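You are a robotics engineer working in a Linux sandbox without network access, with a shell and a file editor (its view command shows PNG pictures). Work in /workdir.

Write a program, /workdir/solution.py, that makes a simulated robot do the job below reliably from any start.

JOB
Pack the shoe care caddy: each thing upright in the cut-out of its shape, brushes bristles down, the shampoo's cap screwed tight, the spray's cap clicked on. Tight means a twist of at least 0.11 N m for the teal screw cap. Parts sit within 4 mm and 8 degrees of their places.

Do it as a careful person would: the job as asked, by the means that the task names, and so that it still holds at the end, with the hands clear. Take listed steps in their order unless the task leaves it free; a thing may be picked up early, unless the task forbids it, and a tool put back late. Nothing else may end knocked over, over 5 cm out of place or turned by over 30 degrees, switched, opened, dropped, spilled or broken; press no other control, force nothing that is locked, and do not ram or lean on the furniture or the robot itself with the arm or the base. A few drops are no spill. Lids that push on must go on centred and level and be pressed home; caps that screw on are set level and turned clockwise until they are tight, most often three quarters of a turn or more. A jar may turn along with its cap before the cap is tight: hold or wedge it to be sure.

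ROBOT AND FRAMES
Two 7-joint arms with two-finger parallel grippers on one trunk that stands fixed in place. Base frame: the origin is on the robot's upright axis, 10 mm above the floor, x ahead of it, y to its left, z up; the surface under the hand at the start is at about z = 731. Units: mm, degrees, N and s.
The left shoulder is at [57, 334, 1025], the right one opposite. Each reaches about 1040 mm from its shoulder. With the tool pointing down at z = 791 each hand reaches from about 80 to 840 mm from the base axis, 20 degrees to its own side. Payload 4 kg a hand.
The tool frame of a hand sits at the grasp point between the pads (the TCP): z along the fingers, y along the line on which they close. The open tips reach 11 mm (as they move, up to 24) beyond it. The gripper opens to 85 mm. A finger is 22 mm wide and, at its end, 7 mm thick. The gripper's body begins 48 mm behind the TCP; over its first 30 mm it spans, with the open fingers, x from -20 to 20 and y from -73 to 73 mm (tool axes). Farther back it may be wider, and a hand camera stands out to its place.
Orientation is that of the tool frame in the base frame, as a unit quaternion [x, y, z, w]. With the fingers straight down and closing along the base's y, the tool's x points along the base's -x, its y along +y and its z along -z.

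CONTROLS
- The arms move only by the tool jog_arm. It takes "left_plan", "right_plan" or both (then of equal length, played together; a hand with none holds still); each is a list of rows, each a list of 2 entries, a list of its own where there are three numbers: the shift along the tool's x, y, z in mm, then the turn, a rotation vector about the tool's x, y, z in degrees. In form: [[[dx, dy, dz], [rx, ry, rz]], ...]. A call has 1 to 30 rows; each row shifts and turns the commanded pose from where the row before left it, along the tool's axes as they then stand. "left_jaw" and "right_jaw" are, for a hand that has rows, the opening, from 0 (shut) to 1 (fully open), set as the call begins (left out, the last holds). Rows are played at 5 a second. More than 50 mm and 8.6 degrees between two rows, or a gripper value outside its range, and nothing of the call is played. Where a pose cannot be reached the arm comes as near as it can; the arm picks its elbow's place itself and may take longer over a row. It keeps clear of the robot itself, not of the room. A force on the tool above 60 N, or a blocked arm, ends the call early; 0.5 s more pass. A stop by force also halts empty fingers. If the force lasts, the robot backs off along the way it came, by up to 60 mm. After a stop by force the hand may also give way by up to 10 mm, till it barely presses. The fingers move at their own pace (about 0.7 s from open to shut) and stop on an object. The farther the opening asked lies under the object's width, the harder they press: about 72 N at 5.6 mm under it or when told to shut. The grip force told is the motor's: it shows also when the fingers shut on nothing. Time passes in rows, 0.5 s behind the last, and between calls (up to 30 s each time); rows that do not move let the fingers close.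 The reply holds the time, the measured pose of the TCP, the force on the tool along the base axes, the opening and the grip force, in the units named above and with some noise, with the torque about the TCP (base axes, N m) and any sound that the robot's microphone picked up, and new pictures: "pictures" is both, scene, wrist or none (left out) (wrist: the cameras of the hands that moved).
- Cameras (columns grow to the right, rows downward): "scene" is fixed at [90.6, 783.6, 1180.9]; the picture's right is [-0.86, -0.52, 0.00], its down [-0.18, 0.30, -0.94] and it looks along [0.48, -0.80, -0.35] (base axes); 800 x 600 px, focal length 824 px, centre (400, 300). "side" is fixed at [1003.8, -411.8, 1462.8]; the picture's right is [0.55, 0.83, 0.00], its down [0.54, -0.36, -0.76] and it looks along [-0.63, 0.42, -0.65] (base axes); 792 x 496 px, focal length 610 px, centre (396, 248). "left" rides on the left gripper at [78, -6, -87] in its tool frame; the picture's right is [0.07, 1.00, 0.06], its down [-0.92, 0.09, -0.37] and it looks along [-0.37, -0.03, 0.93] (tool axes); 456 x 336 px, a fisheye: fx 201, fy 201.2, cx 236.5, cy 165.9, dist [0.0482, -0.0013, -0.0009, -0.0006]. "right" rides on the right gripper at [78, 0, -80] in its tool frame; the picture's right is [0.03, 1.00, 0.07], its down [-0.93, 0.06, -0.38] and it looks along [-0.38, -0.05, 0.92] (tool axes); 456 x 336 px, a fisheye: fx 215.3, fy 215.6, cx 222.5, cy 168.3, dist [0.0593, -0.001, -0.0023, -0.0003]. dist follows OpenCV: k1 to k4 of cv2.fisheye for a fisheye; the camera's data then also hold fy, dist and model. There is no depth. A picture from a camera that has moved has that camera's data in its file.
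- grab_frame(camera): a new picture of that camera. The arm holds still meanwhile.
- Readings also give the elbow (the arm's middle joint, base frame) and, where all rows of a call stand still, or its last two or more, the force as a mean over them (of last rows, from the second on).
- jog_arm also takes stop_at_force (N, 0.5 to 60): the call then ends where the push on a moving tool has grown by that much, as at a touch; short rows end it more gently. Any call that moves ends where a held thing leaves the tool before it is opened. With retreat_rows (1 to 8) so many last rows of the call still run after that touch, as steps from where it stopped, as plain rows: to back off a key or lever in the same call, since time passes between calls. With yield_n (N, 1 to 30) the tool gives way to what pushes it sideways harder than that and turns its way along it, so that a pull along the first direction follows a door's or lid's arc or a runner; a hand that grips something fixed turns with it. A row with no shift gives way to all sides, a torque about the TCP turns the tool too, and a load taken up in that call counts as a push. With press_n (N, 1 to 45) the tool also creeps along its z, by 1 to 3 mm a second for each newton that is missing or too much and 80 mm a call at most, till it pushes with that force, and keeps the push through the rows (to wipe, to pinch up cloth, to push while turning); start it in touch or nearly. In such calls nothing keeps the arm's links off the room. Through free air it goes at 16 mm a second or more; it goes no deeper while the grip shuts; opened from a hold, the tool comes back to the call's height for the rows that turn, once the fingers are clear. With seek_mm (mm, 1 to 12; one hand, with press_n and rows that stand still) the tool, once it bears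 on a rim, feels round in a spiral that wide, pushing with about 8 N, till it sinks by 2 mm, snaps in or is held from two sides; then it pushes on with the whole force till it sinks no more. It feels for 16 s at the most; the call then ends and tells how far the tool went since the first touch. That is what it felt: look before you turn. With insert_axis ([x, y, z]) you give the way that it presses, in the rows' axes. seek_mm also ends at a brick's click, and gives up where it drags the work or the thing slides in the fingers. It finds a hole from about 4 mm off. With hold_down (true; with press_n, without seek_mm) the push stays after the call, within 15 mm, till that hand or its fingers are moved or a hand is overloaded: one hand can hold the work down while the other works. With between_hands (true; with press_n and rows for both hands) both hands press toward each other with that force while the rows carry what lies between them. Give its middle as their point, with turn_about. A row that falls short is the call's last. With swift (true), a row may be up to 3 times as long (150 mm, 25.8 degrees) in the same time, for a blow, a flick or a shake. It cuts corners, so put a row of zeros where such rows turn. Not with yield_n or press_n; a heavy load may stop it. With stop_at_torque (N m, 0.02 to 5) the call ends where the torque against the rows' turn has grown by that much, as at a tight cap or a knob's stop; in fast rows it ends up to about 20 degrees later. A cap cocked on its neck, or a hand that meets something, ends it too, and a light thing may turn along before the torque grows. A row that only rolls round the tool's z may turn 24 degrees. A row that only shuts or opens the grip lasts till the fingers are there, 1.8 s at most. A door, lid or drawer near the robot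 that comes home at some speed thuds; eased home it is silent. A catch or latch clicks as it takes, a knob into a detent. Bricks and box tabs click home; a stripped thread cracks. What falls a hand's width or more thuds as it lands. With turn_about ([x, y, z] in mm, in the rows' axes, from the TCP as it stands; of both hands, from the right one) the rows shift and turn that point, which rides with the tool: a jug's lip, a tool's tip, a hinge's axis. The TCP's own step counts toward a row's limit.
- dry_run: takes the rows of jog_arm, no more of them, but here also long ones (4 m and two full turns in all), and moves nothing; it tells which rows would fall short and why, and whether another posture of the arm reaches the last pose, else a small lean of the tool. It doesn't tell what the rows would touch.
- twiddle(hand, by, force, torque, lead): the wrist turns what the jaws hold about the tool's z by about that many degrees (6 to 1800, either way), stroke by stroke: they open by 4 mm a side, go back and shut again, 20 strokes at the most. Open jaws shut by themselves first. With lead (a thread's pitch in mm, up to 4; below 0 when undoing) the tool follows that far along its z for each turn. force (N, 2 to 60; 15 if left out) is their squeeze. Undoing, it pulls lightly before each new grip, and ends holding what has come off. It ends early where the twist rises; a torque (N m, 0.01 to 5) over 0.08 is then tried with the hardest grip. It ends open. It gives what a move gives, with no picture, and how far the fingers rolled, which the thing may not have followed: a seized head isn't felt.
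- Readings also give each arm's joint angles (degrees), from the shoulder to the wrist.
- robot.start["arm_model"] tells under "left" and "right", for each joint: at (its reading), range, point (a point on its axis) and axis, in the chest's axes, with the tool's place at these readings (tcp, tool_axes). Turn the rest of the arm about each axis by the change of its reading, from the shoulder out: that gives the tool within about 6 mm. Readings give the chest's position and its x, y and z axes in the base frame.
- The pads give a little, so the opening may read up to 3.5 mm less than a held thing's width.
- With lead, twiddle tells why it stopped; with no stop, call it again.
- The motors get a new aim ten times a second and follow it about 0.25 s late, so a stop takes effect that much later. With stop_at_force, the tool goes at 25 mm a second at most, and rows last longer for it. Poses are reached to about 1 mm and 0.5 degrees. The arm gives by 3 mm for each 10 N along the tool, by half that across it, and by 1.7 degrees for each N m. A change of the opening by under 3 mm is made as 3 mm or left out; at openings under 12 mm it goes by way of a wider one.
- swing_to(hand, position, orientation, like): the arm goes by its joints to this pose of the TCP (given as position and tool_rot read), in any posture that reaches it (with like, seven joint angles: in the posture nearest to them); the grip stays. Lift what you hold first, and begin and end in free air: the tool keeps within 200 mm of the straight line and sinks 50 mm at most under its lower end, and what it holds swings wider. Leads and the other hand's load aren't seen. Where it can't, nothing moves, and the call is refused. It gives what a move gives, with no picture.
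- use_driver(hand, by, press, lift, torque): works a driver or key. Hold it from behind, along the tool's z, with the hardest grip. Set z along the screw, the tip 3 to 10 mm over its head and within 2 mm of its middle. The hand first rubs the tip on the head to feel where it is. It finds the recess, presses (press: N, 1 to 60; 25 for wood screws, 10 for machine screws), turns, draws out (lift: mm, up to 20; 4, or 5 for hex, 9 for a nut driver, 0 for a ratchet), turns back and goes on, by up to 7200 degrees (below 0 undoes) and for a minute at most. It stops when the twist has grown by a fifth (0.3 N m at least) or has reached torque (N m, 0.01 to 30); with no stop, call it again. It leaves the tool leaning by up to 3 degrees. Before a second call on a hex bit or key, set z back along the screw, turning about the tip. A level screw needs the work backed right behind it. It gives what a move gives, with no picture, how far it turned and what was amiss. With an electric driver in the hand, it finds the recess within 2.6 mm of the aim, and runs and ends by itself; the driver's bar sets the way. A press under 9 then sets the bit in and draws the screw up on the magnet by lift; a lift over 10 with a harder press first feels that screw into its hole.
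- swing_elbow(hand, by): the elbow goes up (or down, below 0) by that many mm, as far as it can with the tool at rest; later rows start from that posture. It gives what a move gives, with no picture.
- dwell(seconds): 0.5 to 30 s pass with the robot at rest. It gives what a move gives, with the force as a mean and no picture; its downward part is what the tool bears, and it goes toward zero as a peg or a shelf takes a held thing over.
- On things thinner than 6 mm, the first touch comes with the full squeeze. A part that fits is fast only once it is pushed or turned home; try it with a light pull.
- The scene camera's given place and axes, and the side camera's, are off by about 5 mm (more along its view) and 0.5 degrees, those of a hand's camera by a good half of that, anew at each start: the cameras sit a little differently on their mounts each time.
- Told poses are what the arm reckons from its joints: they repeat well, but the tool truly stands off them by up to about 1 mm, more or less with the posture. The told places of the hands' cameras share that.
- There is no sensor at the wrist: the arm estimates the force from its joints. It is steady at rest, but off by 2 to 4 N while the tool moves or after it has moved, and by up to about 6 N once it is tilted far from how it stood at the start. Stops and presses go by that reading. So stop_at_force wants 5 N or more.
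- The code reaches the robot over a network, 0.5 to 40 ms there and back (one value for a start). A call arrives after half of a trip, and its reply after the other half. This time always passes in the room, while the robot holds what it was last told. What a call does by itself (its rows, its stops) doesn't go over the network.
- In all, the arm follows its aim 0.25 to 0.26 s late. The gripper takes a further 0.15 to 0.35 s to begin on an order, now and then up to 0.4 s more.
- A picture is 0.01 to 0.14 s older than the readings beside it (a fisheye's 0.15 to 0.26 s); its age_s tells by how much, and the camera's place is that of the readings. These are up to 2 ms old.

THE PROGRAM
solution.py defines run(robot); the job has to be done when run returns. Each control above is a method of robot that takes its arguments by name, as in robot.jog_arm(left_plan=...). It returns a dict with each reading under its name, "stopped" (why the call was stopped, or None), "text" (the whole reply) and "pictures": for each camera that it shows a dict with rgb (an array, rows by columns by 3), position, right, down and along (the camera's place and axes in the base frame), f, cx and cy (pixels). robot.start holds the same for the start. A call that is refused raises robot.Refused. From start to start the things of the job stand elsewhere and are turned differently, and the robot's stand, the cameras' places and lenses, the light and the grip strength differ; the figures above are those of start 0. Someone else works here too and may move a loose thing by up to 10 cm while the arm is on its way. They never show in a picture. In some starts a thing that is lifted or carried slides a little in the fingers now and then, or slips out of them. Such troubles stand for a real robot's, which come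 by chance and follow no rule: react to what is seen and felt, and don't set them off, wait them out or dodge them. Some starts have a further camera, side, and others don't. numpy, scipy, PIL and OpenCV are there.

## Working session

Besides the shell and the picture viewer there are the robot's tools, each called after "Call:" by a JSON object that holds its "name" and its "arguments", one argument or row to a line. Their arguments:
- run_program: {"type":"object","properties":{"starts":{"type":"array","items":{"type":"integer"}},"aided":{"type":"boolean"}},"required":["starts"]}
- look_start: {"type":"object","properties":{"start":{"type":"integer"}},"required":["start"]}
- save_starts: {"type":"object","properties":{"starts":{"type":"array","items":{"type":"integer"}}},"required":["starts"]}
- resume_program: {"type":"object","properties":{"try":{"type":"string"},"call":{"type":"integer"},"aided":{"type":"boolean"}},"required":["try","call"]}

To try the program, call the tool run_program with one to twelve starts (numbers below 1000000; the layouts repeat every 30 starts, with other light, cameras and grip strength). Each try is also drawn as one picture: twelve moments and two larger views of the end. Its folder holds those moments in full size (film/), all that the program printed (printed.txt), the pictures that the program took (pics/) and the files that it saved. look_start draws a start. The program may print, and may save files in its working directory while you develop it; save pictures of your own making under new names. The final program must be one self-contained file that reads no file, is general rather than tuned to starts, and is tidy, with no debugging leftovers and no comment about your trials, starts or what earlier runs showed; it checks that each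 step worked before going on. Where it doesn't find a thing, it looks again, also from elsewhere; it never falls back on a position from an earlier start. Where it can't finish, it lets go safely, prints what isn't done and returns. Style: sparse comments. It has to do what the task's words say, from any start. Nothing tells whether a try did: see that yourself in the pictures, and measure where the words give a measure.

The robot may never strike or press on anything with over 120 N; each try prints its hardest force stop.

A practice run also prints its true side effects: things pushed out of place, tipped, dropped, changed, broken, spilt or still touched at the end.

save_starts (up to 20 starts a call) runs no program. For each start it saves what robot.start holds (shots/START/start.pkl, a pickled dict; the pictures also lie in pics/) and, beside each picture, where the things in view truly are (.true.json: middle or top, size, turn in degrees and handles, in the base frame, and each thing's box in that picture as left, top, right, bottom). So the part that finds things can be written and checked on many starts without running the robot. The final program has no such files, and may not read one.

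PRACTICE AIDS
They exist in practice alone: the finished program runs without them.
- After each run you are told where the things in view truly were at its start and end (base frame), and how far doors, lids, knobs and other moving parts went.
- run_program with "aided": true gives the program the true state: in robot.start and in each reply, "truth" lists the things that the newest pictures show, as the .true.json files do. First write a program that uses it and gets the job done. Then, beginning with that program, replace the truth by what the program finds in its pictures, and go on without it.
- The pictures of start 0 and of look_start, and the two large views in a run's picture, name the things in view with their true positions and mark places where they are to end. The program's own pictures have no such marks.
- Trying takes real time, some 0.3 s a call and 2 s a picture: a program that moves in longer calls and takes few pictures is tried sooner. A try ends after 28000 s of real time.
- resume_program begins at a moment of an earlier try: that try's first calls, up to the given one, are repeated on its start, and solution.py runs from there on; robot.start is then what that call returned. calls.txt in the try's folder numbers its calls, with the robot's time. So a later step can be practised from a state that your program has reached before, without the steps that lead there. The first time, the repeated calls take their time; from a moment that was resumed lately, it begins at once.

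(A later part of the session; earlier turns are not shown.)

View /tmp/can22.png

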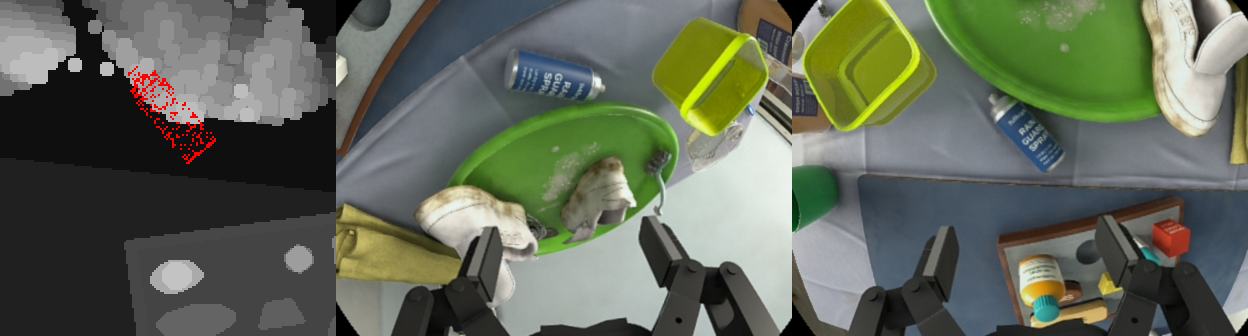

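```bash
cd /workdir; wc -l dev/m*.py; cat dev/build.py; cat dev/m6_task.py
```

```text
   322 dev/m1_motion.py
   240 dev/m2_shapes.py
   279 dev/m3_vision.py
   317 dev/m4_things.py
   274 dev/m5_plan.py
   615 dev/m6_task.py
     9 dev/mk_drop.py
     8 dev/mk_stress.py
    11 dev/mont.py
   148 dev/motion.py
  2223 total
import sys,glob
parts=sorted(glob.glob('/workdir/dev/m[0-9]_*.py'))
src=''.join(open(p).read() for p in parts)
open('/workdir/dev/sol.py','w').write(src)
if len(sys.argv)>1:
    tail='' if sys.argv[1]=='final' else open(sys.argv[1]).read()
    open('/workdir/solution.py','w').write(src+tail)
    print('solution.py',(src+tail).count('\n'),'lines')


# ---------------------------------------------------------------- looking

VIEW_SPOTS = unit([(x, y, 1) for x in (-0.5, 0, 0.5) for y in (-0.4, -0.2, 0)])
SEARCH_ORDER = ['lace packet', 'shampoo', 'whitener stick', 'sole brush', 'eraser', 'wax tin', 'oval brush',
                'screw cap', 'spray can', 'spray cap']


class Lookout:
    """Moves the cameras about, with the hands above the ceiling, and keeps the scene up to date."""

    def __init__(self, rig):
        self.rig, self.arms = rig, rig.arms
        self.ceiling = max(arm.pose.p[2] for arm in self.arms) - 100
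        self.scene = None

    def rest_pose(self, arm):
        return Pose(np.array([430, np.sign(arm.shoulder[1]) * 520, self.ceiling + 130]), rz(180) @ DOWN)

    def park(self, arm):
        if norm(arm.aim.p[:2] - self.rest_pose(arm).p[:2]) > 20 or arm.aim.p[2] < self.ceiling + 60:
            arm.travel(self.rest_pose(arm), self.ceiling + 30)
        if arm.twisted:
            arm.untwist(self.rest_pose(arm))

    def send(self, arm, pose, jaw):
        """Brings an empty hand to a pose from above, with the other arm out of the way."""
        self.park(self.rig.other(arm))
        if arm.twisted:
            self.park(arm)
        if arm.aim.p[2] < self.ceiling:
            arm.move(Pose(at_height(arm.aim.p, self.ceiling + 30), arm.aim.R))
        if arm.travel(pose, self.ceiling + 30, jaw)['stopped']:
            raise Setback('the hand met something on its way')

    def look_at(self, arm, target, distance, wish):
        """Takes a picture of the target from the free pose that best meets wish(eyes, turns)."""
        mount = arm.camera.mount
        R = np.repeat(TOOL_TURNS, len(VIEW_SPOTS), 0)
        spots = np.tile(VIEW_SPOTS, (len(TOOL_TURNS), 1))
        eyes = target - distance * np.einsum('nij,nj->ni', R, spots @ mount.R.T)
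        p = eyes - R @ mount.p
        hand = placed(hand_outline(), p, R)
        lift = over(self.ceiling, hand[..., 2].min(1))
        p, eyes = p + lift[:, None] * UP, eyes + lift[:, None] * UP
        overhang = self.scene.off_board(hand).max(1) - over(self.scene.off_board(target), -20)
        cost = (arm.strain(p, R) + arm.crossing(p) + wish(eyes, R) + lift / 25 + over(overhang, 20) ** 2 / 1500
                + turn_between(R, arm.aim.R) / 150 + angle_between(spots, [0, -0.2, 1]) / 60)
        self.send(arm, Pose(p[cost.argmin()], R[cost.argmin()]), OPEN)
        return arm.look()

    def look_around(self, target, bearings, slant, distance=200, name=None):
        arm = min(self.arms, key=lambda arm: norm(arm.shoulder - target) + 0.2 * norm(arm.aim.p - target))
        others, views = self.scene.around(name)[1:] if name else [], []
        for bearing in bearings:
            way = rz(bearing) @ turn(slant * LEFT) @ UP
            views.append(self.look_at(arm, target, distance, lambda eyes, _: (
                angle_between(eyes - target, way) / 8 + sum(3 * other.hides(target, eyes) for other in others))))
        return views

    def sweep(self, arm):
        """Pictures of the arm's half of the board."""
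        side, views = np.sign(arm.shoulder[1] * self.scene.board.R[1, 0]), []
        for along_board, across_board in ((0.45, -0.75), (0.95, -0.7), (0.95, 0.7), (0.3, 0.75)):
            spot = self.scene.board(at_height(self.scene.board_half * (side * along_board, across_board), 0))
            views.append(self.look_at(arm, spot, 330, lambda eyes, _: angle_between(eyes - spot, UP) / 12))
        return views

    def find_caddy(self, views):
        arm, sightings = self.arms[1], []
        for x, y, rise in ((520, -230, 0), (520, 60, 0), (520, -90, 70), (400, -350, 70), (400, 200, 70)):
            self.send(arm, Pose(np.array([x, y, self.ceiling + 120 + rise]), turn(-10 * LEFT) @ rz(180) @ DOWN), OPEN)
            views.append(arm.look())
            score, place, yaw, scale = sight_caddy(views[-1], self.ceiling - 190, 1.04 ** np.arange(-8, 9))
            eye, ray = views[-1].pose.p, place - views[-1].pose.p
            for other_eye, other_ray, other_yaw in sightings:
                shares, miss, *_ = np.linalg.lstsq(np.c_[ray, -other_ray], other_eye - eye, rcond=None)
                if score > 0.5 and miss.sum() < 20 ** 2 and abs(wrap(yaw - other_yaw, 180)) < 7:
                    caddy = Caddy(Pose(eye + shares[0] * ray, rz(yaw)), scale * shares[0])
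                    if caddy.calibrate(views, (8, 6, 4, 3, 2)) > 0.6 and 0.8 < caddy.scale < 1.2:
                        return caddy
            sightings.append((eye, ray, yaw))
        raise Setback('the caddy was not found')

    def survey(self):
        """Finds the caddy, calibrates the cameras on it, and finds all that stands around it."""
        views = []
        for arm in self.arms:
            arm.camera = Camera(arm.camera.mount)
        caddy = self.find_caddy(views)
        self.scene, self.ceiling = Scene(caddy, views), caddy.foot + 155 * caddy.scale
        for arm in self.arms[::-1]:
            ahead = rz(heading(caddy.pose.p - arm.shoulder))
            for yaw, lean in ((0, (0, -15)), (90, (-25, -15)), (270, (25, -15)), (180, (0, 0))):
                wanted = turn(ahead @ at_height(lean, 0)) @ rz(np.sign(arm.shoulder[1]) * yaw) @ DOWN
                views.append(self.look_at(arm, caddy.pose.p, 250, lambda _, R: turn_between(R, wanted) / 15))
            views += self.sweep(arm)
        caddy.calibrate(views, (8, 6, 4, 3, 2))
        if caddy.find_cutouts(views) < 0.6 or caddy.calibrate(views, (3, 2, 2, 1.5)) < 0.9:
            raise Setback('the pictures of the caddy disagree')
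        caddy.balance(views)
        self.scene = Scene(caddy, views)
        for name in SEARCH_ORDER:
            if thing := self.scene.search(name, views):
                self.scene.things[name] = thing
        for name in SEARCH_ORDER:
            if name not in self.scene.things or self.scene.belief(self.scene.things[name]) < 0.55:
                with suppress(Setback):
                    views += self.locate(name)[1]
        for thing in self.scene.things.values():
            if self.scene.off_board(thing.centre) > 0:
                views += self.look_around(thing.centre, (0, 120, 240), 18)
        self.scene.find_clutter(views)

    def recover_caddy(self, view):
        """Looks for the caddy all over a picture."""
        caddy = self.scene.caddy
        score, place, yaw, _ = sight_caddy(view, caddy.pose.p[2], [caddy.scale])
        yaw = heading(caddy.pose.R[:, 0]) + wrap(yaw - heading(caddy.pose.R[:, 0]), 180)
        return score > 0.25 and self.scene.follow_caddy([view], Pose(place, rz(yaw)))

    def check_caddy(self):
        for bearing in (180, 90, 270):
            view, = self.look_around(self.scene.caddy.pose.p, [bearing], 12, 300)
            if self.scene.follow_caddy([view]) or self.recover_caddy(view):
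                return view
        raise Setback('the caddy was not found')

    def examine(self, lead):
        """The thing as close pictures around a lead show it."""
        scene = self.scene
        views = self.look_around(lead.centre, (60, 180, 300), 30, name=lead.name)
        if scene.off_caddy(lead.centre) < 0 and not scene.follow_caddy(views):
            self.check_caddy()
        thing = scene.settle(lead, views)
        if scene.belief(thing) < 0.6:
            found = [thing, scene.search(lead.name, views)]
            thing = max(filter(None, found), key=lambda other: scene.belief(other) + 0.04 * (other is thing))
        if thing.pose.tilt > 45 and scene.belief(thing) > 0.3 and norm(thing.centre - lead.centre) < 40:
            views += self.look_around(thing.centre, heading(thing.pose.R[:, 2]) + np.arange(4) * 90, 42, name=lead.name)
            thing = scene.settle(thing, views)
        return scene.right_way(thing, views, scene.things.get(lead.name, lead).pose), views

    def locate(self, name):
        """Where the thing is now, and the pictures that show it; looks all over if it has gone."""
        scene, doubtful = self.scene, {}
        lead = scene.things.get(name)
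        for _ in range(4):
            if lead is None:
                views = [*self.sweep(self.arms[0]), self.check_caddy(), *self.sweep(self.arms[1])]
                if (lead := scene.search(name, views, doubtful)) is None:
                    continue
            thing, views = self.examine(lead)
            if norm(thing.centre - lead.centre) > 40 and scene.belief(thing) > 0.3:
                lead = thing
                continue
            doubtful[thing], lead = views, None
            if scene.belief(thing) > 0.45:
                break
        thing = max(doubtful, key=scene.belief, default=None)
        if thing is None or scene.belief(thing) < 0.33:
            raise Setback(f'the {name} was not found')
        scene.things[name] = thing
        return thing, doubtful[thing]

    def track(self, arm, thing, views):
        """Sharpens the thing's pose with a picture from where the hand is."""
        view, others = arm.look(), self.scene.around(thing.name)
        seen = thing.at(thing.pose).fit([view], (4, 3, 2), others, (50, 50, 0.5, 0.5, 0.5, 50))
        if norm(seen.corners - thing.corners).mean() > 4 or seen.rate([view], others) < 0.3:
            raise Setback(f'the {thing.name} is no longer where it was')
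        tipping = 0.01 if self.scene.rest(thing)[1] < 1 else 3
        views.append(view)
        thing.fit(views, (2, 1.5), others, (50, 50, 1, tipping, tipping, 50))


# ---------------------------------------------------------------- packing

PATIENCE = 6000.0


class Hold:
    """A thing in the hand: its pose in the tool frame, and the edges by which the hand's camera follows it."""

    def __init__(self, thing, width, pose, view, others):
        self.thing, self.width, self.pose = thing, width, pose
        self.origin, self.first_pose, self.first_down = thing.pose, pose, -view.tool.R[2]
        shown = thing.at(view.tool @ pose)
        self.marks = [self.shown_edges(shown, view, others), self.known_edges(shown, view)]

    @staticmethod
    def shown_edges(thing, view, others):
        eye = view.pose.p
        screen = Pose(thing.centre, turn(swing(UP, eye - thing.centre)))
        grid = Plan(screen, (150, 150), thing.shape.radius / 60).points.reshape(-1, 3)
        share = thing.shape.first_hit(thing.pose.inverse(eye), thing.pose.inverse(grid), margin=0.6)
        points = eye + (grid - eye)[share < 9] * share[share < 9, None]
        points = points[view.sees(points, others) & (norm(sample(view.grain, view.project(points))) > 0.5)]
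        points = points[::len(points) // 400 + 1]
        return view.tool.inverse(points), sample(view.grain, view.project(points))

    @staticmethod
    def known_edges(thing, view):
        points, across, *_ = thing.shape.contour(thing.pose.inverse(view.pose.p))
        x, y = unit(view.project(thing.pose(points + across)) - view.project(thing.pose(points))).T
        return view.tool.inverse(thing.pose(points)), np.c_[x * x - y * y, 2 * x * y]

    def follow(self, view, doubt=0.06):
        """Finds how the thing has slid and turned between the pads, most likely downward; true if it has."""
        pads = UP * (tip_reach(self.width) - 8)
        downs = unit(np.linspace(self.first_down, -view.tool.R[2], 7) * [1, 0, 1])
        slips = np.array([[*down * way, angle] for down, way, angle in product(downs, range(28), range(-12, 13, 3))])
        for step in (1, 1, 0.5, 0.25, 0):
            shifts, angles = slips[:, :3], slips[:, 3:]
            aside = norm(shifts[:, None] - over(shifts @ downs.T, 0)[..., None] * downs).min(1)
            score = -0.025 * aside - 0.012 * norm(angles) - 0.003 * norm(shifts) - doubt * ramp(norm(slips), 0, 4)
            for points, grain in self.marks:
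                pixels = view.project(view.tool(placed(points - pads, pads + shifts, turn(angles * LEFT))))
                seen = sample(view.open_view, pixels)
                total = np.maximum(seen @ dot(grain, grain), 0.4 * (grain ** 2).sum() + 1)
                score += dot(dot(sample(view.grain, pixels), grain), seen) / total / 2
            best = slips[score.argmax()]
            slips = best + step * np.array(list(product((-1, 0, 1), [0], (-1, 0, 1), (-1.5, 0, 1.5))))
        pose, corners = self.first_pose.turned(best[3] * LEFT, pads) + best[:3], self.thing.shape.corners
        slid = norm(pose(corners) - self.pose(corners)).mean() > 1.3
        if slid:
            self.pose = pose
        self.thing.pose = view.tool @ self.pose
        return slid


class Job:
    def __init__(self, robot):
        self.rig = Rig(robot)
        self.arms, self.lookout = self.rig.arms, Lookout(self.rig)
        self.done, self.fastened, self.troubles = set(), set(), {}

    @property
    def scene(self):
        return self.lookout.scene

    def reach_for(self, thing, move, views):
        """Brings the open fingers down around the thing, looking at it on the way."""
        arm, grasp, thing.pose = move.arm, move.grasp, move.start
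        lowest = (thing.pose @ grasp.pose)(gripping_hand(grasp.width))[:, 2].min()
        clear = UP * (thing.corners[:, 2].max() - lowest + 6)
        self.lookout.send(arm, thing.pose @ grasp.pose + clear + 40 * UP, grasp.width + JAW_ROOM)
        self.lookout.track(arm, thing, views)
        arm.move(thing.pose @ grasp.pose + clear, rest=1)
        self.lookout.track(arm, thing, views)
        if arm.move(thing.pose @ grasp.pose, step=5, rest=1, stop_at_force=7)['stopped']:
            if arm.pose.p[2] - (thing.pose @ grasp.pose).p[2] > 3:
                raise Setback(f'the fingers met something on their way to the {thing.name}')
            arm.move(arm.aim + 2 * UP)
        else:
            self.lookout.track(arm, thing, views)
            arm.move(thing.pose @ grasp.pose, stop_at_force=7)

    def grip(self, arm, thing, width):
        arm.set_jaw(width - thing.kind.squeeze)
        if not arm.grips(width):
            raise Setback(f'the fingers did not close on the {thing.name}')

    def take_hold(self, arm, thing, grasp):
        # The pads centre and square the thing; along them it stays where it was.
        miss = arm.pose.inverse @ thing.pose @ grasp.pose
        pose = Pose(miss.p * [1, 0, 1], turn(turn_of(miss.R) * LEFT)) @ grasp.pose.inverse
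        arm.hold, thing.held = Hold(thing, grasp.width, pose, arm.look(), self.scene.around(thing.name)), True
< truncated lines 290-326 >
...  self.still_held(arm)

    def insert(self, arm, end, spread):
        """Lowers the held thing into its seat, trying all round where it meets the rim."""
        thing = arm.hold.thing
        rise = CAP_TRAVEL.get(thing.name, 3) + 3
        for hop in at_height([(0, 0), *ellipse(spread, spread, 5)[[0, 2, 4, 1, 3]]], 0):
            self.lower(arm, end + rz(lean_and_yaw(arm.aim.R)[1]) @ hop)
            if thing.name == 'spray cap' and thing.pose.p[2] - end.p[2] < 15 and not self.rig.heard('snap'):
                arm.press(10, rest=2)
                self.still_held(arm)
            if thing.pose.p[2] - end.p[2] <= rise:
                return True
            arm.move(arm.aim + 8 * UP)
        return False

    def planner_for(self, arm):
        return Planner(self.scene, [arm], arm.hold.thing.name, [Grasp(arm.hold.pose.inverse, arm.hold.width, 0)])

    def hover(self, arm, doubt):
        """Carries the held thing over its seat, till a picture shows it there; gives the seat."""
        thing = arm.hold.thing
        for _ in range(5):
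            if (end := self.planner_for(arm).add_goal().best_end()) is None:
                break
            self.carry(arm, end)
            view = arm.look()
            arm.hold.follow(view, doubt)
            if self.scene.follow_caddy([view]):
                end = min(variants(thing.name, self.scene.goal(thing.name)), key=lambda pose: turn_between(pose.R, end.R))
                if norm((thing.at(end).corners - thing.corners)[:, :2]).max() < 4:
                    return end
            else:
                arm.move(arm.aim + UP * (self.lookout.ceiling - thing.corners[:, 2].min()), rest=1)
                self.still_held(arm)
                if not self.lookout.recover_caddy(arm.look()):
                    break
        raise Setback(f'the {thing.name} could not be brought over its place')

    def deliver(self, arm):
        """Puts the held thing into its cut-out or onto its neck."""
        name = arm.hold.thing.name
        for spread, doubt in ((1.0, 0.06), (-1.6, 0.3), (2.3, 0.0)):
            if self.insert(arm, self.hover(arm, doubt), spread):
                self.scene.capped |= {name} & HOSTS.keys()
                return
        raise Setback(f'the {name} did not go into its place')

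    def set_down(self, arm, end):
        for _ in range(3):
            self.carry(arm, end)
            if not arm.hold.follow(arm.look()):
                break
        self.lower(arm, end)

    def release(self, arm):
        if arm.hold:
            arm.hold.thing.held = False
        arm.hold = None
        if arm.aim.p[2] < self.lookout.ceiling + 20:
            arm.set_jaw(arm.opening + JAW_ROOM * (arm.read('grasp_force') > 2 and arm.opening > 4))
            arm.move(Pose(at_height(arm.aim.p, self.lookout.ceiling + 30), arm.aim.R), step=25)

    def shift(self, thing, move, views):
        self.pick(thing, move, views)
        if norm(move.end.p - self.scene.goal(thing.name).p) < 1:
            self.deliver(move.arm)
        else:
            self.set_down(move.arm, move.end)
        self.release(move.arm)

    def move_aside(self, name):
        thing, views = self.lookout.locate(name)
        move = Planner(self.scene, self.arms, name).add_stands(thing.pose).choose(thing.pose)
        if np.isfinite(move.cost):
            self.shift(thing, move, views)
        elif not self.fish_out(thing, views):
            raise Setback(f'the {name} cannot be moved')

    def bring_on(self, thing, views):
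        """Takes the thing to its place, or to a stop on the way there."""
        move = Planner(self.scene, self.arms, thing.name).add_goal().choose(thing.pose)
        if np.isfinite(move.cost):
            self.shift(thing, move, views)
        return np.isfinite(move.cost)

    def withdraw(self, arm):
        arm.hold = None
        arm.set_jaw(arm.opening + JAW_ROOM)
        arm.move(arm.aim + -90 * arm.aim.R[:, 2], step=20)
        self.lookout.park(arm)

    def pass_over(self, thing, views):
        """Rights a thing that one hand cannot, by passing it to the other."""
        planner = Planner(self.scene, self.arms, thing.name).add_stands(thing.pose, thing.pose.tilt - 40)
        if not (moves := planner.handover(thing.pose)):
            return False
        give, take = moves
        self.pick(thing, give, views)
        for _ in range(2):
            give.arm.travel(give.end @ give.arm.hold.pose.inverse, give.end.p[2])
            self.still_held(give.arm)
            give.arm.hold.follow(give.arm.look())
        thing.pose = thing.pose @ give.end.inverse @ take.start
        goal = thing.pose @ take.grasp.pose
        try:
            take.arm.travel(goal + -70 * goal.R[:, 2], 0, take.grasp.width + JAW_ROOM)
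            take.arm.move(goal, step=5, rest=1, stop_at_force=7)
            if norm(take.arm.pose.p - goal.p) > 4:
                raise Setback(f'the other hand did not get to the {thing.name}')
            self.grip(take.arm, thing, take.grasp.width)
            self.take_hold(take.arm, thing, take.grasp)
            take.arm.hold.origin = take.end
        finally:
            self.withdraw(give.arm if take.arm.hold else take.arm)
        self.set_down(take.arm, take.end)
        self.release(take.arm)
        return True

    def make_room(self, thing, _):
        """Moves the neighbour that is most in the way to a free place; a packed one only if that surely helps."""
        scene, costs = self.scene, {}
        places = np.array([thing.centre, scene.goal(thing.name).p])
        for name in sorted(scene.things.keys() - {thing.name, *scene.capped, *map(HOSTS.get, scene.capped)}):
            other = scene.things[name]
            if (gap := norm((other.corners[:, None] - places)[..., :2]).min() - other.shape.height / 2) < 70:
                cost = Planner(scene, self.arms, thing.name, without=name).add_goal().choose(thing.pose).cost
                if np.isfinite(cost) or gap < 25 and name not in self.done:
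                    costs[name] = gap / 20 + min(cost, 100) + 30 * (name in self.done)
        if name := min(costs, key=costs.get, default=None):
            for moved in [name, thing.name] if name in self.done else [name]:
                self.move_aside(moved)
        return bool(costs)

    def fish_out(self, thing, views):
        """Pinches an awkwardly lying thing as well as it goes, and lays it on a free place."""
        grasps = Planner(self.scene, self.arms, thing.name).pinches(thing)
        move = Planner(self.scene, self.arms, thing.name, grasps).add_stands(thing.pose).choose(thing.pose)
        if np.isinf(move.cost):
            return False
        arm = move.arm
        self.reach_for(thing, move, views)
        # The thing may turn between the pads, so they close step by step.
        for opening in np.arange(move.grasp.width - 2, 11, -3.1):
            arm.set_jaw(opening)
            if arm.read('grasp_force') > 3 * thing.kind.squeeze:
                self.take_hold(arm, thing, Grasp(move.grasp.pose, arm.opening, 0))
                self.set_down(arm, move.end)
                self.release(arm)
                return True
        raise Setback(f'the fingers did not close on the {thing.name}')

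    def draw_free(self, thing, views):
        """Draws a low thing out of a corner with the shut finger tips."""
        if self.scene.off_caddy(thing.centre) < 0 or np.ptp(thing.corners[:, 2]) > 48:
            return False
        if not (move := Planner(self.scene, self.arms, thing.name).drag(thing)):
            return False
        arm, start = move.arm, move.start @ move.grasp.pose
        self.lookout.send(arm, start + 20 * UP, 0)
        self.lookout.track(arm, thing, views)
        if not arm.move(start + -6 * UP, step=1.5, stop_at_force=6)['stopped']:
            raise Setback(f'the fingers did not meet the {thing.name}')
        arm.press(7, line(arm.aim, arm.aim + (move.end.p - move.start.p), step=4), stop_at_force=20)
        self.release(arm)
        return True

    def turn_till_stiff(self, arm, poses, idle):
        """Plays a stroke; true if the torque rose above its idle level, which is before the caddy turns along."""
        for first in range(0, len(poses), 15):
            spare = idle + 0.22 - arm.read('torque')[2]
            if arm.play(poses[first:first + 15], stop_at_torque=float(max(spare, 0.06)))['stopped']:
                return True
        return False

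    def holds_twist(self, arm, axis, width, angle):
        """Winds the wrist up a little more, and reads how much torque goes away as the fingers open."""
        arm.move(arm.aim.turned(-angle * UP, axis), rest=2)
        loaded = arm.read('torque')[2]
        arm.set_jaw(width + JAW_ROOM)
        return loaded - arm.read('torque')[2] > 0.16

    def screw_tight(self, cap, views):
        """Turns the cap clockwise, stroke by stroke, till it holds a twist well above what is asked."""
        upright = [grasp for grasp in grasps_of(cap.name, cap.scale) if grasp.cost < 1]
        move, angle = Planner(self.scene, self.arms, cap.name, upright).stroke(Pose(cap.pose.p, np.eye(3)), range(2, 13))
        if np.isinf(move.cost):
            raise Setback('there is no room to turn the screw cap')
        arm, width, stops, total, idle = move.arm, move.grasp.width, 0, 0, []
        self.reach_for(cap, move, views)
        start, axis = cap.pose @ move.grasp.pose, cap.centre
        travel = over(cap.pose.p[2], self.scene.goal(cap.name).p[2])

        def thread(turned):
            return start.turned(-turned * UP, axis) + -UP * min(PITCH * (total + turned) / 360, travel)

        while total < 1300 and stops < 10:
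            self.grip(arm, cap, width)
            idle.append(arm.read('torque')[2])
            stiff = self.turn_till_stiff(arm, [thread(step) + -0.6 * UP for step in range(3, angle + 1, 3)], np.mean(idle))
            turned = 90 - wrap(lean_and_yaw(arm.aim.R)[1] - lean_and_yaw(start.R)[1] + 90)
            stops, total = stops * (turned < 10) + stiff, total + turned
            if not stiff:
                arm.set_jaw(width + JAW_ROOM)
            elif self.holds_twist(arm, axis, width, min(1 + 0.7 * stops, 5)):
                return
            idle.append(arm.read('torque')[2])
            arm.play([thread(0).turned(-step * UP, axis) for step in np.linspace(turned, 0, int(abs(turned) / 8) + 2)])
        raise Setback('the screw cap did not get tight')

    def press_home(self, cap):
        """Presses on the middle of the cap with the shut finger tips till it clicks."""
        tips = []
        for lean in (0, 15, -15, 30, -30):
            R = turn(lean * LEFT) @ DOWN
            tips.append(Grasp(Pose(UP * cap.shape.height - R @ [-11 * np.sign(R[2, 0]), 0, tip_reach(0)], R), 0.0, 0))
        move, _ = Planner(self.scene, self.arms, cap.name, tips).stroke(Pose(cap.pose.p, np.eye(3)), [0])
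        if np.isinf(move.cost):
            raise Setback('the spray cap is out of reach')
        arm, goal = move.arm, move.start @ move.grasp.pose
        self.lookout.send(arm, goal + 15 * UP, 0)
        self.lookout.track(arm, cap, [])
        arm.move(goal + -6 * UP, step=1.5, stop_at_force=6)
        if arm.pose.p[2] < goal.p[2] - 3.5:
            raise Setback('the fingers did not meet the spray cap')
        for force in (14, 22, 30, 38, 44):
            if not self.rig.heard('snap'):
                # The arm gives sideways under the load, so each push first steers back to the middle.
                arm.press(force, [Pose(at_height(goal.p, arm.aim.p[2]), goal.R)], rest=5)
        arm.move(goal + 40 * UP, step=15)
        if not self.rig.heard('snap'):
            raise Setback('the spray cap did not click')

    def advance(self, name):
        """Looks at a thing and takes the next step with it."""
        thing, views = self.lookout.locate(name)
        if name in HOSTS and name not in self.fastened and self.scene.in_place(thing, CAP_TRAVEL[name]):
            if name == 'screw cap':
                self.screw_tight(thing, views)
            elif not self.rig.heard('snap'):
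                self.press_home(thing)
            self.fastened.add(name)
        elif self.scene.in_place(thing):
            self.done.add(name)
        elif name in self.scene.capped and norm(thing.pose.p - self.scene.goal(name).p) > 20:
            self.scene.capped.remove(name)
            self.done.remove(HOSTS[name])
        elif not any(remedy(thing, views) for remedy in (
                self.bring_on, self.pass_over, self.make_room, self.fish_out, self.draw_free)):
            raise Setback(f'there is no way to take the {name} to its place')

    def let_go(self):
        """Sets down what a hand still holds and lifts the hands clear."""
        for arm in self.arms:
            with suppress(Setback, self.rig.robot.Refused):
                if arm.hold:
                    self.set_down(arm, self.planner_for(arm).add_stands(arm.hold.origin).best_end() or arm.hold.origin)
            self.release(arm)

    def attempt(self, subject, step, *arguments):
        try:
            step(*arguments)
        except (Setback, self.rig.robot.Refused) as trouble:
            self.troubles[subject] = str(trouble)
            if self.scene:
                self.scene.setbacks[subject] += 1
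            self.let_go()
            return False
        return True

    def review(self):
        """Takes off the done list whatever is no longer seen in its place; a cap vouches for what it sits on."""
        self.lookout.check_caddy()
        views = self.lookout.look_around(self.scene.caddy.pose.p, (45, 135, 225, 315), 28, 270)
        for name in self.done - {HOSTS[cap] for cap in self.scene.capped}:
            thing = self.scene.settle(self.scene.things[name], views, (3, 2))
            if thing.score < 0.35 or not self.scene.in_place(thing):
                self.done.discard(name)

    def due(self, name):
        ready = name not in HOSTS or HOSTS[name] in self.done
        return ready and name not in self.done and self.rig.state['time_s'] < PATIENCE

    def pack(self):
        if not any(self.attempt('caddy', self.lookout.survey) for _ in range(3)):
            return
        for _ in range(4):
            for name, _ in product(KINDS, range(7)):
                if self.due(name):
                    self.attempt(name, self.advance, name)
            if self.attempt('caddy', self.review) and len(self.done) == len(KINDS):
                return

    def finish(self):
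        self.let_go()
        for arm in self.arms:
            self.lookout.park(arm)
        for name in KINDS:
            if name not in self.done:
                print(f'Not done: {name} ({self.troubles.get(name) or self.troubles.get("caddy", "not in its place")}).')
        if len(self.done) == len(KINDS):
            print('The caddy is packed and both caps are on.')


def run(robot):
    job = Job(robot)
    try:
        job.pack()
    finally:
        job.finish()
```

```bash
cd /workdir; sed -n 286,330p dev/m6_task.py; cat dev/m1_motion.py
```

```text
    def carry(self, arm, end):
        """Brings the held thing to just above a pose, no higher than what is on the way asks for."""
        hold, relief = arm.hold, Relief(self.scene, [arm.hold.thing.name])
        goal = end @ hold.pose.inverse + UP * (relief.depths(hold.thing.at(end).points)[0] + 12)
        bulk = np.concatenate([gripping_hand(hold.width), hold.thing.at(hold.pose).points])
        way = line(arm.aim, goal, arm.spin_to(goal), step=15)
        margin = 0 if len(way) < 3 else -1
        height = max(pose.p[2] + relief.depths(arm.within_reach(pose)(bulk))[margin] for pose in [arm.aim, *way]) + 12
        stopped = arm.travel(goal, height)['stopped']
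        self.still_held(arm)
        if stopped:
            raise Setback(f'the {hold.thing.name} met something on its way')

    def lower(self, arm, end):
        """Lowers the held thing from where it was carried to, till it bears on something."""
        goal = end @ arm.hold.pose.inverse
        mouth = Relief(self.scene, [arm.hold.thing.name]).depths(arm.hold.thing.at(end).points)[0]
        for gap in (7, 3):
            arm.move(goal + UP * (mouth + gap), stop_at_force=6)
        arm.move(goal + -12 * UP, step=1.5, stop_at_force=6)
        self.still_held(arm)

    def insert(self, arm, end, spread):
        """Lowers the held thing into its seat, trying all round where it meets the rim."""
        thing = arm.hold.thing
        rise = CAP_TRAVEL.get(thing.name, 3) + 3
        for hop in at_height([(0, 0), *ellipse(spread, spread, 5)[[0, 2, 4, 1, 3]]], 0):
            self.lower(arm, end + rz(lean_and_yaw(arm.aim.R)[1]) @ hop)
            if thing.name == 'spray cap' and thing.pose.p[2] - end.p[2] < 15 and not self.rig.heard('snap'):
                arm.press(10, rest=2)
                self.still_held(arm)
            if thing.pose.p[2] - end.p[2] <= rise:
                return True
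            arm.move(arm.aim + 8 * UP)
        return False

    def planner_for(self, arm):
        return Planner(self.scene, [arm], arm.hold.thing.name, [Grasp(arm.hold.pose.inverse, arm.hold.width, 0)])

    def hover(self, arm, doubt):
        """Carries the held thing over its seat, till a picture shows it there; gives the seat."""
        thing = arm.hold.thing
        for _ in range(5):
            if (end := self.planner_for(arm).add_goal().best_end()) is None:
                break
"""Packs the shoe care caddy, finding everything with the two hand cameras."""
from collections import Counter
from contextlib import suppress
from dataclasses import dataclass
from functools import cached_property, lru_cache
from itertools import product

import cv2
import numpy as np
from scipy import fft, ndimage
from scipy.spatial import ConvexHull, cKDTree
from scipy.spatial.transform import Rotation

AHEAD, LEFT, UP = np.eye(3)
DOWN = np.diag([-1.0, 1.0, -1.0])
STILL = [[0.0, 0.0, 0.0], [0.0, 0.0, 0.0]]
OPEN = 85.0


class Setback(Exception):
    """A step did not work; the scene has to be looked at again."""


# ---------------------------------------------------------------- geometry

def norm(v):
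    return np.linalg.norm(v, axis=-1)


def unit(v):
    v = np.asarray(v, float)
    return v / np.maximum(norm(v), 1e-9)[..., None]


def dot(a, b):
    return (a * b).sum(-1)


def over(value, limit):
    return np.maximum(value - limit, 0)


def wrap(angle, period=360.0):
    return (angle + period / 2) % period - period / 2


def angle_between(a, b):
    return np.degrees(np.arccos(np.clip(dot(unit(a), unit(b)), -1, 1)))


def turn(vector):
    return Rotation.from_rotvec(np.array(vector, float), degrees=True).as_matrix()


def turn_of(R):
    return Rotation.from_matrix(R).as_rotvec(degrees=True)


def turn_between(A, B):
    return np.degrees(np.arccos(np.clip(((A * B).sum((-1, -2)) - 1) / 2, -1, 1)))


def rz(angle):
    c, s = np.cos(np.radians(angle)), np.sin(np.radians(angle))
    return np.array([[c, -s, 0], [s, c, 0], [0, 0, 1.0]])


def swing(a, b):
    """Rotation vector of the shortest turn from direction a to direction b."""
    return unit(np.cross(a, b)) * angle_between(a, b)


def heading(v):
    return np.degrees(np.arctan2(v[1], v[0]))


def lean_and_yaw(R):
    lean = swing(-UP, R[:, 2])
    return lean, heading(turn(-lean) @ -R[:, 0])


def at_height(xy, z):
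    xy = np.asarray(xy, float)[..., :2]
    return np.concatenate([xy, np.broadcast_to(z, xy.shape[:-1])[..., None]], -1)


@dataclass
class Pose:
    p: np.ndarray
    R: np.ndarray

    def __matmul__(self, other):
        return Pose(self.p + self.R @ other.p, self.R @ other.R)

    def __call__(self, points):
        return points @ self.R.T + self.p

    def __add__(self, shift):
        return Pose(self.p + shift, self.R)

    @property
    def inverse(self):
        return Pose(-self.p @ self.R, self.R.T)

    @property
    def tilt(self):
        return angle_between(self.R[:, 2], UP)

    def turned(self, vector, about):
        R = turn(vector)
        return Pose(about + R @ (self.p - about), R @ self.R)


def line(a, b, spin=None, step=45.0, twist=8.0):
    """Tool poses from a to b, one for each row; spin is the change of yaw on the way."""
    (lean_a, yaw_a), (lean_b, yaw_b) = lean_and_yaw(a.R), lean_and_yaw(b.R)
    spin = wrap(yaw_b - yaw_a) if spin is None else spin
    rows = max(norm(b.p - a.p) / step, (norm(lean_b - lean_a) + abs(spin)) / twist, 1)
    return [Pose(a.p + (b.p - a.p) * k, turn(lean_a + (lean_b - lean_a) * k) @ rz(yaw_a + spin * k) @ DOWN)
            for k in np.linspace(0, 1, int(np.ceil(rows)) + 1)[1:]]


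# ---------------------------------------------------------------- robot

def tip_reach(opening):
    """How far the finger tips stand beyond the TCP; their linkage swings forward as they close."""
    return np.sqrt(57.15 ** 2 - (opening / 2 - 4.9) ** 2) - 32.0


def box_points(x, y, z, gap):
    grid = np.stack(np.meshgrid(*[np.linspace(a, b, int(abs(b - a) / gap) + 2) for a, b in (x, y, z)]), -1)
    shell = np.ones(grid.shape[:3], bool)
    shell[1:-1, 1:-1, 1:-1] = False
    return grid[shell]


def finger_boxes(opening):
    half, tip = opening / 2, tip_reach(opening)
    boxes = [((-11, 11), (half, half + 8), (tip - 12, tip)),
             ((-11, 11), (half, half + 12), (tip - 28, tip - 12)),
             ((-13, 13), (half, half + 18), (tip - 40, tip - 28)),
             ((-19, 19), (half + 1, half + 33), (-55, tip - 40)),
             ((-20, 20), (0, 73), (-100, -52))]
    return [(x, (side * y[0], side * y[1]), z) for x, y, z in boxes for side in (1, -1)]


@lru_cache(maxsize=None)
def hand_points(opening):
    """Points on the gripper, its cameras and the wrist, in the tool frame."""
    boxes = finger_boxes(opening)
    parts = [box_points(*box, 8) for box in boxes[:6]] + [box_points(*box, 14) for box in boxes[6:]]
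    parts += [box_points((62, 104), (-20, 20), (-112, -70), 14), box_points((-58, -36), (-18, 18), (-128, -86), 14),
              box_points((40, 88), (-52, 52), (-165, -130), 22)]
    parts += [at_height(ellipse(44, 44, 14), z) for z in range(-100, -330, -28)]
    return np.concatenate(parts)


@lru_cache(maxsize=None)
def hand_outline():
    points = hand_points(OPEN)[hand_points(OPEN)[:, 2] > -170]
    return points[ConvexHull(points).vertices]


class Arm:
    def __init__(self, rig, side):
        self.rig, self.side = rig, side
        start = rig.robot.start
        model = {key: np.array(value, float) for key, value in start['arm_model'][side].items()}
        chest = Pose(np.array(start['chest position']), np.array(start['chest axes']).T)
        joints = chest(np.array([*model['point'][1::2], model['tcp']]))
        self.shoulder = joints[0]
        self.upper, self.fore, self.hand = norm(np.diff(joints, axis=0))
        self.roll_sense = -np.sign(dot(model['axis'][6], model['tool_axes'][2]))
        self.reach = self.upper + self.fore - 7
        self.aim, self.aim_known = self.pose, True
        self.camera = Camera(self.pose.inverse @ told_pose(start['pictures'][side]))
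        self.hold = None

    def read(self, name):
        return np.array(self.rig.state[f'{self.side}_{name}'], float)

    @property
    def pose(self):
        return Pose(self.read('position'), Rotation.from_quat(self.read('tool_rot')).as_matrix())

    @property
    def opening(self):
        return float(self.read('gripper_width'))

    def grips(self, width):
        return abs(self.opening - width) < 4.5 and self.read('grasp_force') > 2

    def look(self):
        picture = self.rig.call('grab_frame', camera=self.side)['pictures'][self.side]
        return View(self.camera, picture, self.pose, self.opening)

    def stretch(self, p, R):
        return p - R[..., 2] * self.hand - self.shoulder

    def top_elbow(self, span):
        length, out = norm(span), unit(span)
        run = (self.upper ** 2 - self.fore ** 2 + length ** 2) / (2 * length)
        rise = np.sqrt(np.maximum(self.upper ** 2 - run ** 2, 0))
        return out * run[..., None] + unit(UP - out * out[..., 2:]) * rise[..., None]

    def wrist_angles(self, p, R):
        """The forearm's twist, the wrist's bend and the hand's roll, with the elbow up."""
        span = self.stretch(p, R)
        forearm = span - self.top_elbow(span)
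        twist = angle_between(np.cross(span, forearm), np.cross(forearm, R[..., 2]))
        roll = np.arctan2(dot(forearm, R[..., 1]), dot(forearm, R[..., 0]))
        return twist, angle_between(forearm, R[..., 2]), np.degrees(roll)

    def strain(self, p, R):
        """Cost of holding the tool at these poses; infinite where the arm can't."""
        span, (twist, bend, roll) = self.stretch(p, R), np.abs(self.wrist_angles(p, R))
        length = norm(span)
        able = (length < self.reach) & (length > 300) & (norm(span[..., :2]) > 170)
        able &= (bend > 22) & (bend < 108) & (bend * np.cos(np.radians(twist)) > 14) & (roll < 158)
        elbow_out = dot(self.top_elbow(span)[..., :2], unit(span[..., :2]))
        cost = over(length, self.reach - 20) / 20 + over(roll, 130) / 40 + over(100, elbow_out) / 40
        return np.where(able, cost, np.inf)

    def crossing(self, p):
        """Cost of working on the other arm's side."""
        beyond = -np.sign(self.shoulder[1]) * p[..., 1]
        return np.where(beyond < 280, over(beyond, 0) / 300, np.inf)

    def within_reach(self, pose):
        """The pose, with the tool leant toward the shoulder as far as the arm's length asks for."""
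        for _ in range(6):
            span = self.stretch(pose.p, pose.R)
            excess = norm(span) - self.reach - 2
            if excess < 0.05:
                break
            axis = np.cross(pose.R[:, 2], unit(span))
            pose = pose.turned(unit(axis) * np.degrees(excess / self.hand / max(norm(axis), 0.5)), pose.p)
        return pose

    def spin_to(self, goal):
        """The change of yaw, the short or the long way round, that keeps the wrist off its stops."""
        short = wrap(lean_and_yaw(goal.R)[1] - lean_and_yaw(self.aim.R)[1])
        rolls = [self.wrist_angles(pose.p, pose.R)[2] for pose in line(self.aim, goal, short)]
        rolls = np.unwrap([self.roll_sense * self.read('joint angles')[6], *rolls], period=360)
        return short - 360 * np.round(rolls[-1] / 360)

    def raise_elbow(self):
        top = self.shoulder + self.top_elbow(self.stretch(self.aim.p, self.aim.R))
        sag = top[2] - self.read('elbow')[2]
        if sag > 15:
            self.rig.call('swing_elbow', hand=self.side, by=float(min(sag, 300)))
            self.aim = self.pose

    @property
    def twisted(self):
        joints = self.read('joint angles')
        return np.abs(joints[[0, 2, 4]]).max() > 105 or joints[5] < 0

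    def untwist(self, pose):
        with suppress(self.rig.robot.Refused):
            self.rig.call('swing_to', hand=self.side, position=pose.p.tolist(), like=[0, 25, 0, 85, 0, 70, 0],
                          orientation=Rotation.from_matrix(pose.R).as_quat().tolist())
        self.aim = self.pose

    def play(self, poses, jaw=None, rest=0, **options):
        rows, last = [], self.aim
        for pose in map(self.within_reach, poses):
            for part in line(last, pose, step=49, twist=8.5):
                step, last = last.inverse @ part, part
                rows.append([step.p.tolist(), turn_of(step.R).tolist()])
        rows += [STILL] * rest
        if jaw is not None:
            options[f'{self.side}_jaw'] = float(np.clip(jaw / OPEN, 0, 1))
        for first in range(0, len(rows), 30):
            reply = self.rig.call('jog_arm', **{f'{self.side}_plan': rows[first:first + 30]}, **options)
            if reply['stopped']:
                self.aim, self.aim_known = self.pose, True
                return reply
        # Rows start from the commanded pose, which is not told: it is tracked, and drawn toward the readings.
        miss, share = last.inverse @ self.pose, min(norm(rows).sum() / 12, 0.6)
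        if share > 0.3 and not self.aim_known or norm(miss.p) > 2.5 or norm(turn_of(miss.R)) > 1.5:
            share, self.aim_known = 1.0, True
        self.aim = last @ Pose(miss.p * share, turn(turn_of(miss.R) * share))
        self.aim_known &= 'press_n' not in options
        return reply

    def press(self, force, poses=(), rest=0, **options):
        """Pushes straight down with that force."""
        return self.play(poses, rest=rest, press_n=force, insert_axis=(-self.aim.R[2]).tolist(), **options)

    def move(self, goal, step=45.0, **options):
        return self.play(line(self.aim, goal, step=step), **options)

    def travel(self, goal, height, jaw=None):
        """Goes up to that height, across, and down to the goal."""
        self.raise_elbow()
        start, end = [Pose(at_height(pose.p, max(pose.p[2], height)), pose.R) for pose in (self.aim, goal)]
        spin = self.spin_to(end)
        return self.play(line(self.aim, start) + line(start, end, spin) + line(end, goal), jaw, rest=1)

    def set_jaw(self, opening):
        return self.play([], jaw=opening, rest=2)


class Rig:
    def __init__(self, robot):
        self.robot, self.state = robot, robot.start
        self.sounds = []
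        self.arms = [Arm(self, side) for side in ('left', 'right')]

    def call(self, control, **arguments):
        reply = getattr(self.robot, control)(**arguments)
        if 'left_position' in reply:
            self.state = reply
        self.sounds += [row for row in reply['text'].splitlines() if row.startswith('heard')]
        return reply

    def heard(self, sound):
        return any(sound in row for row in self.sounds)

    def other(self, arm):
        return self.arms[arm is self.arms[0]]
```

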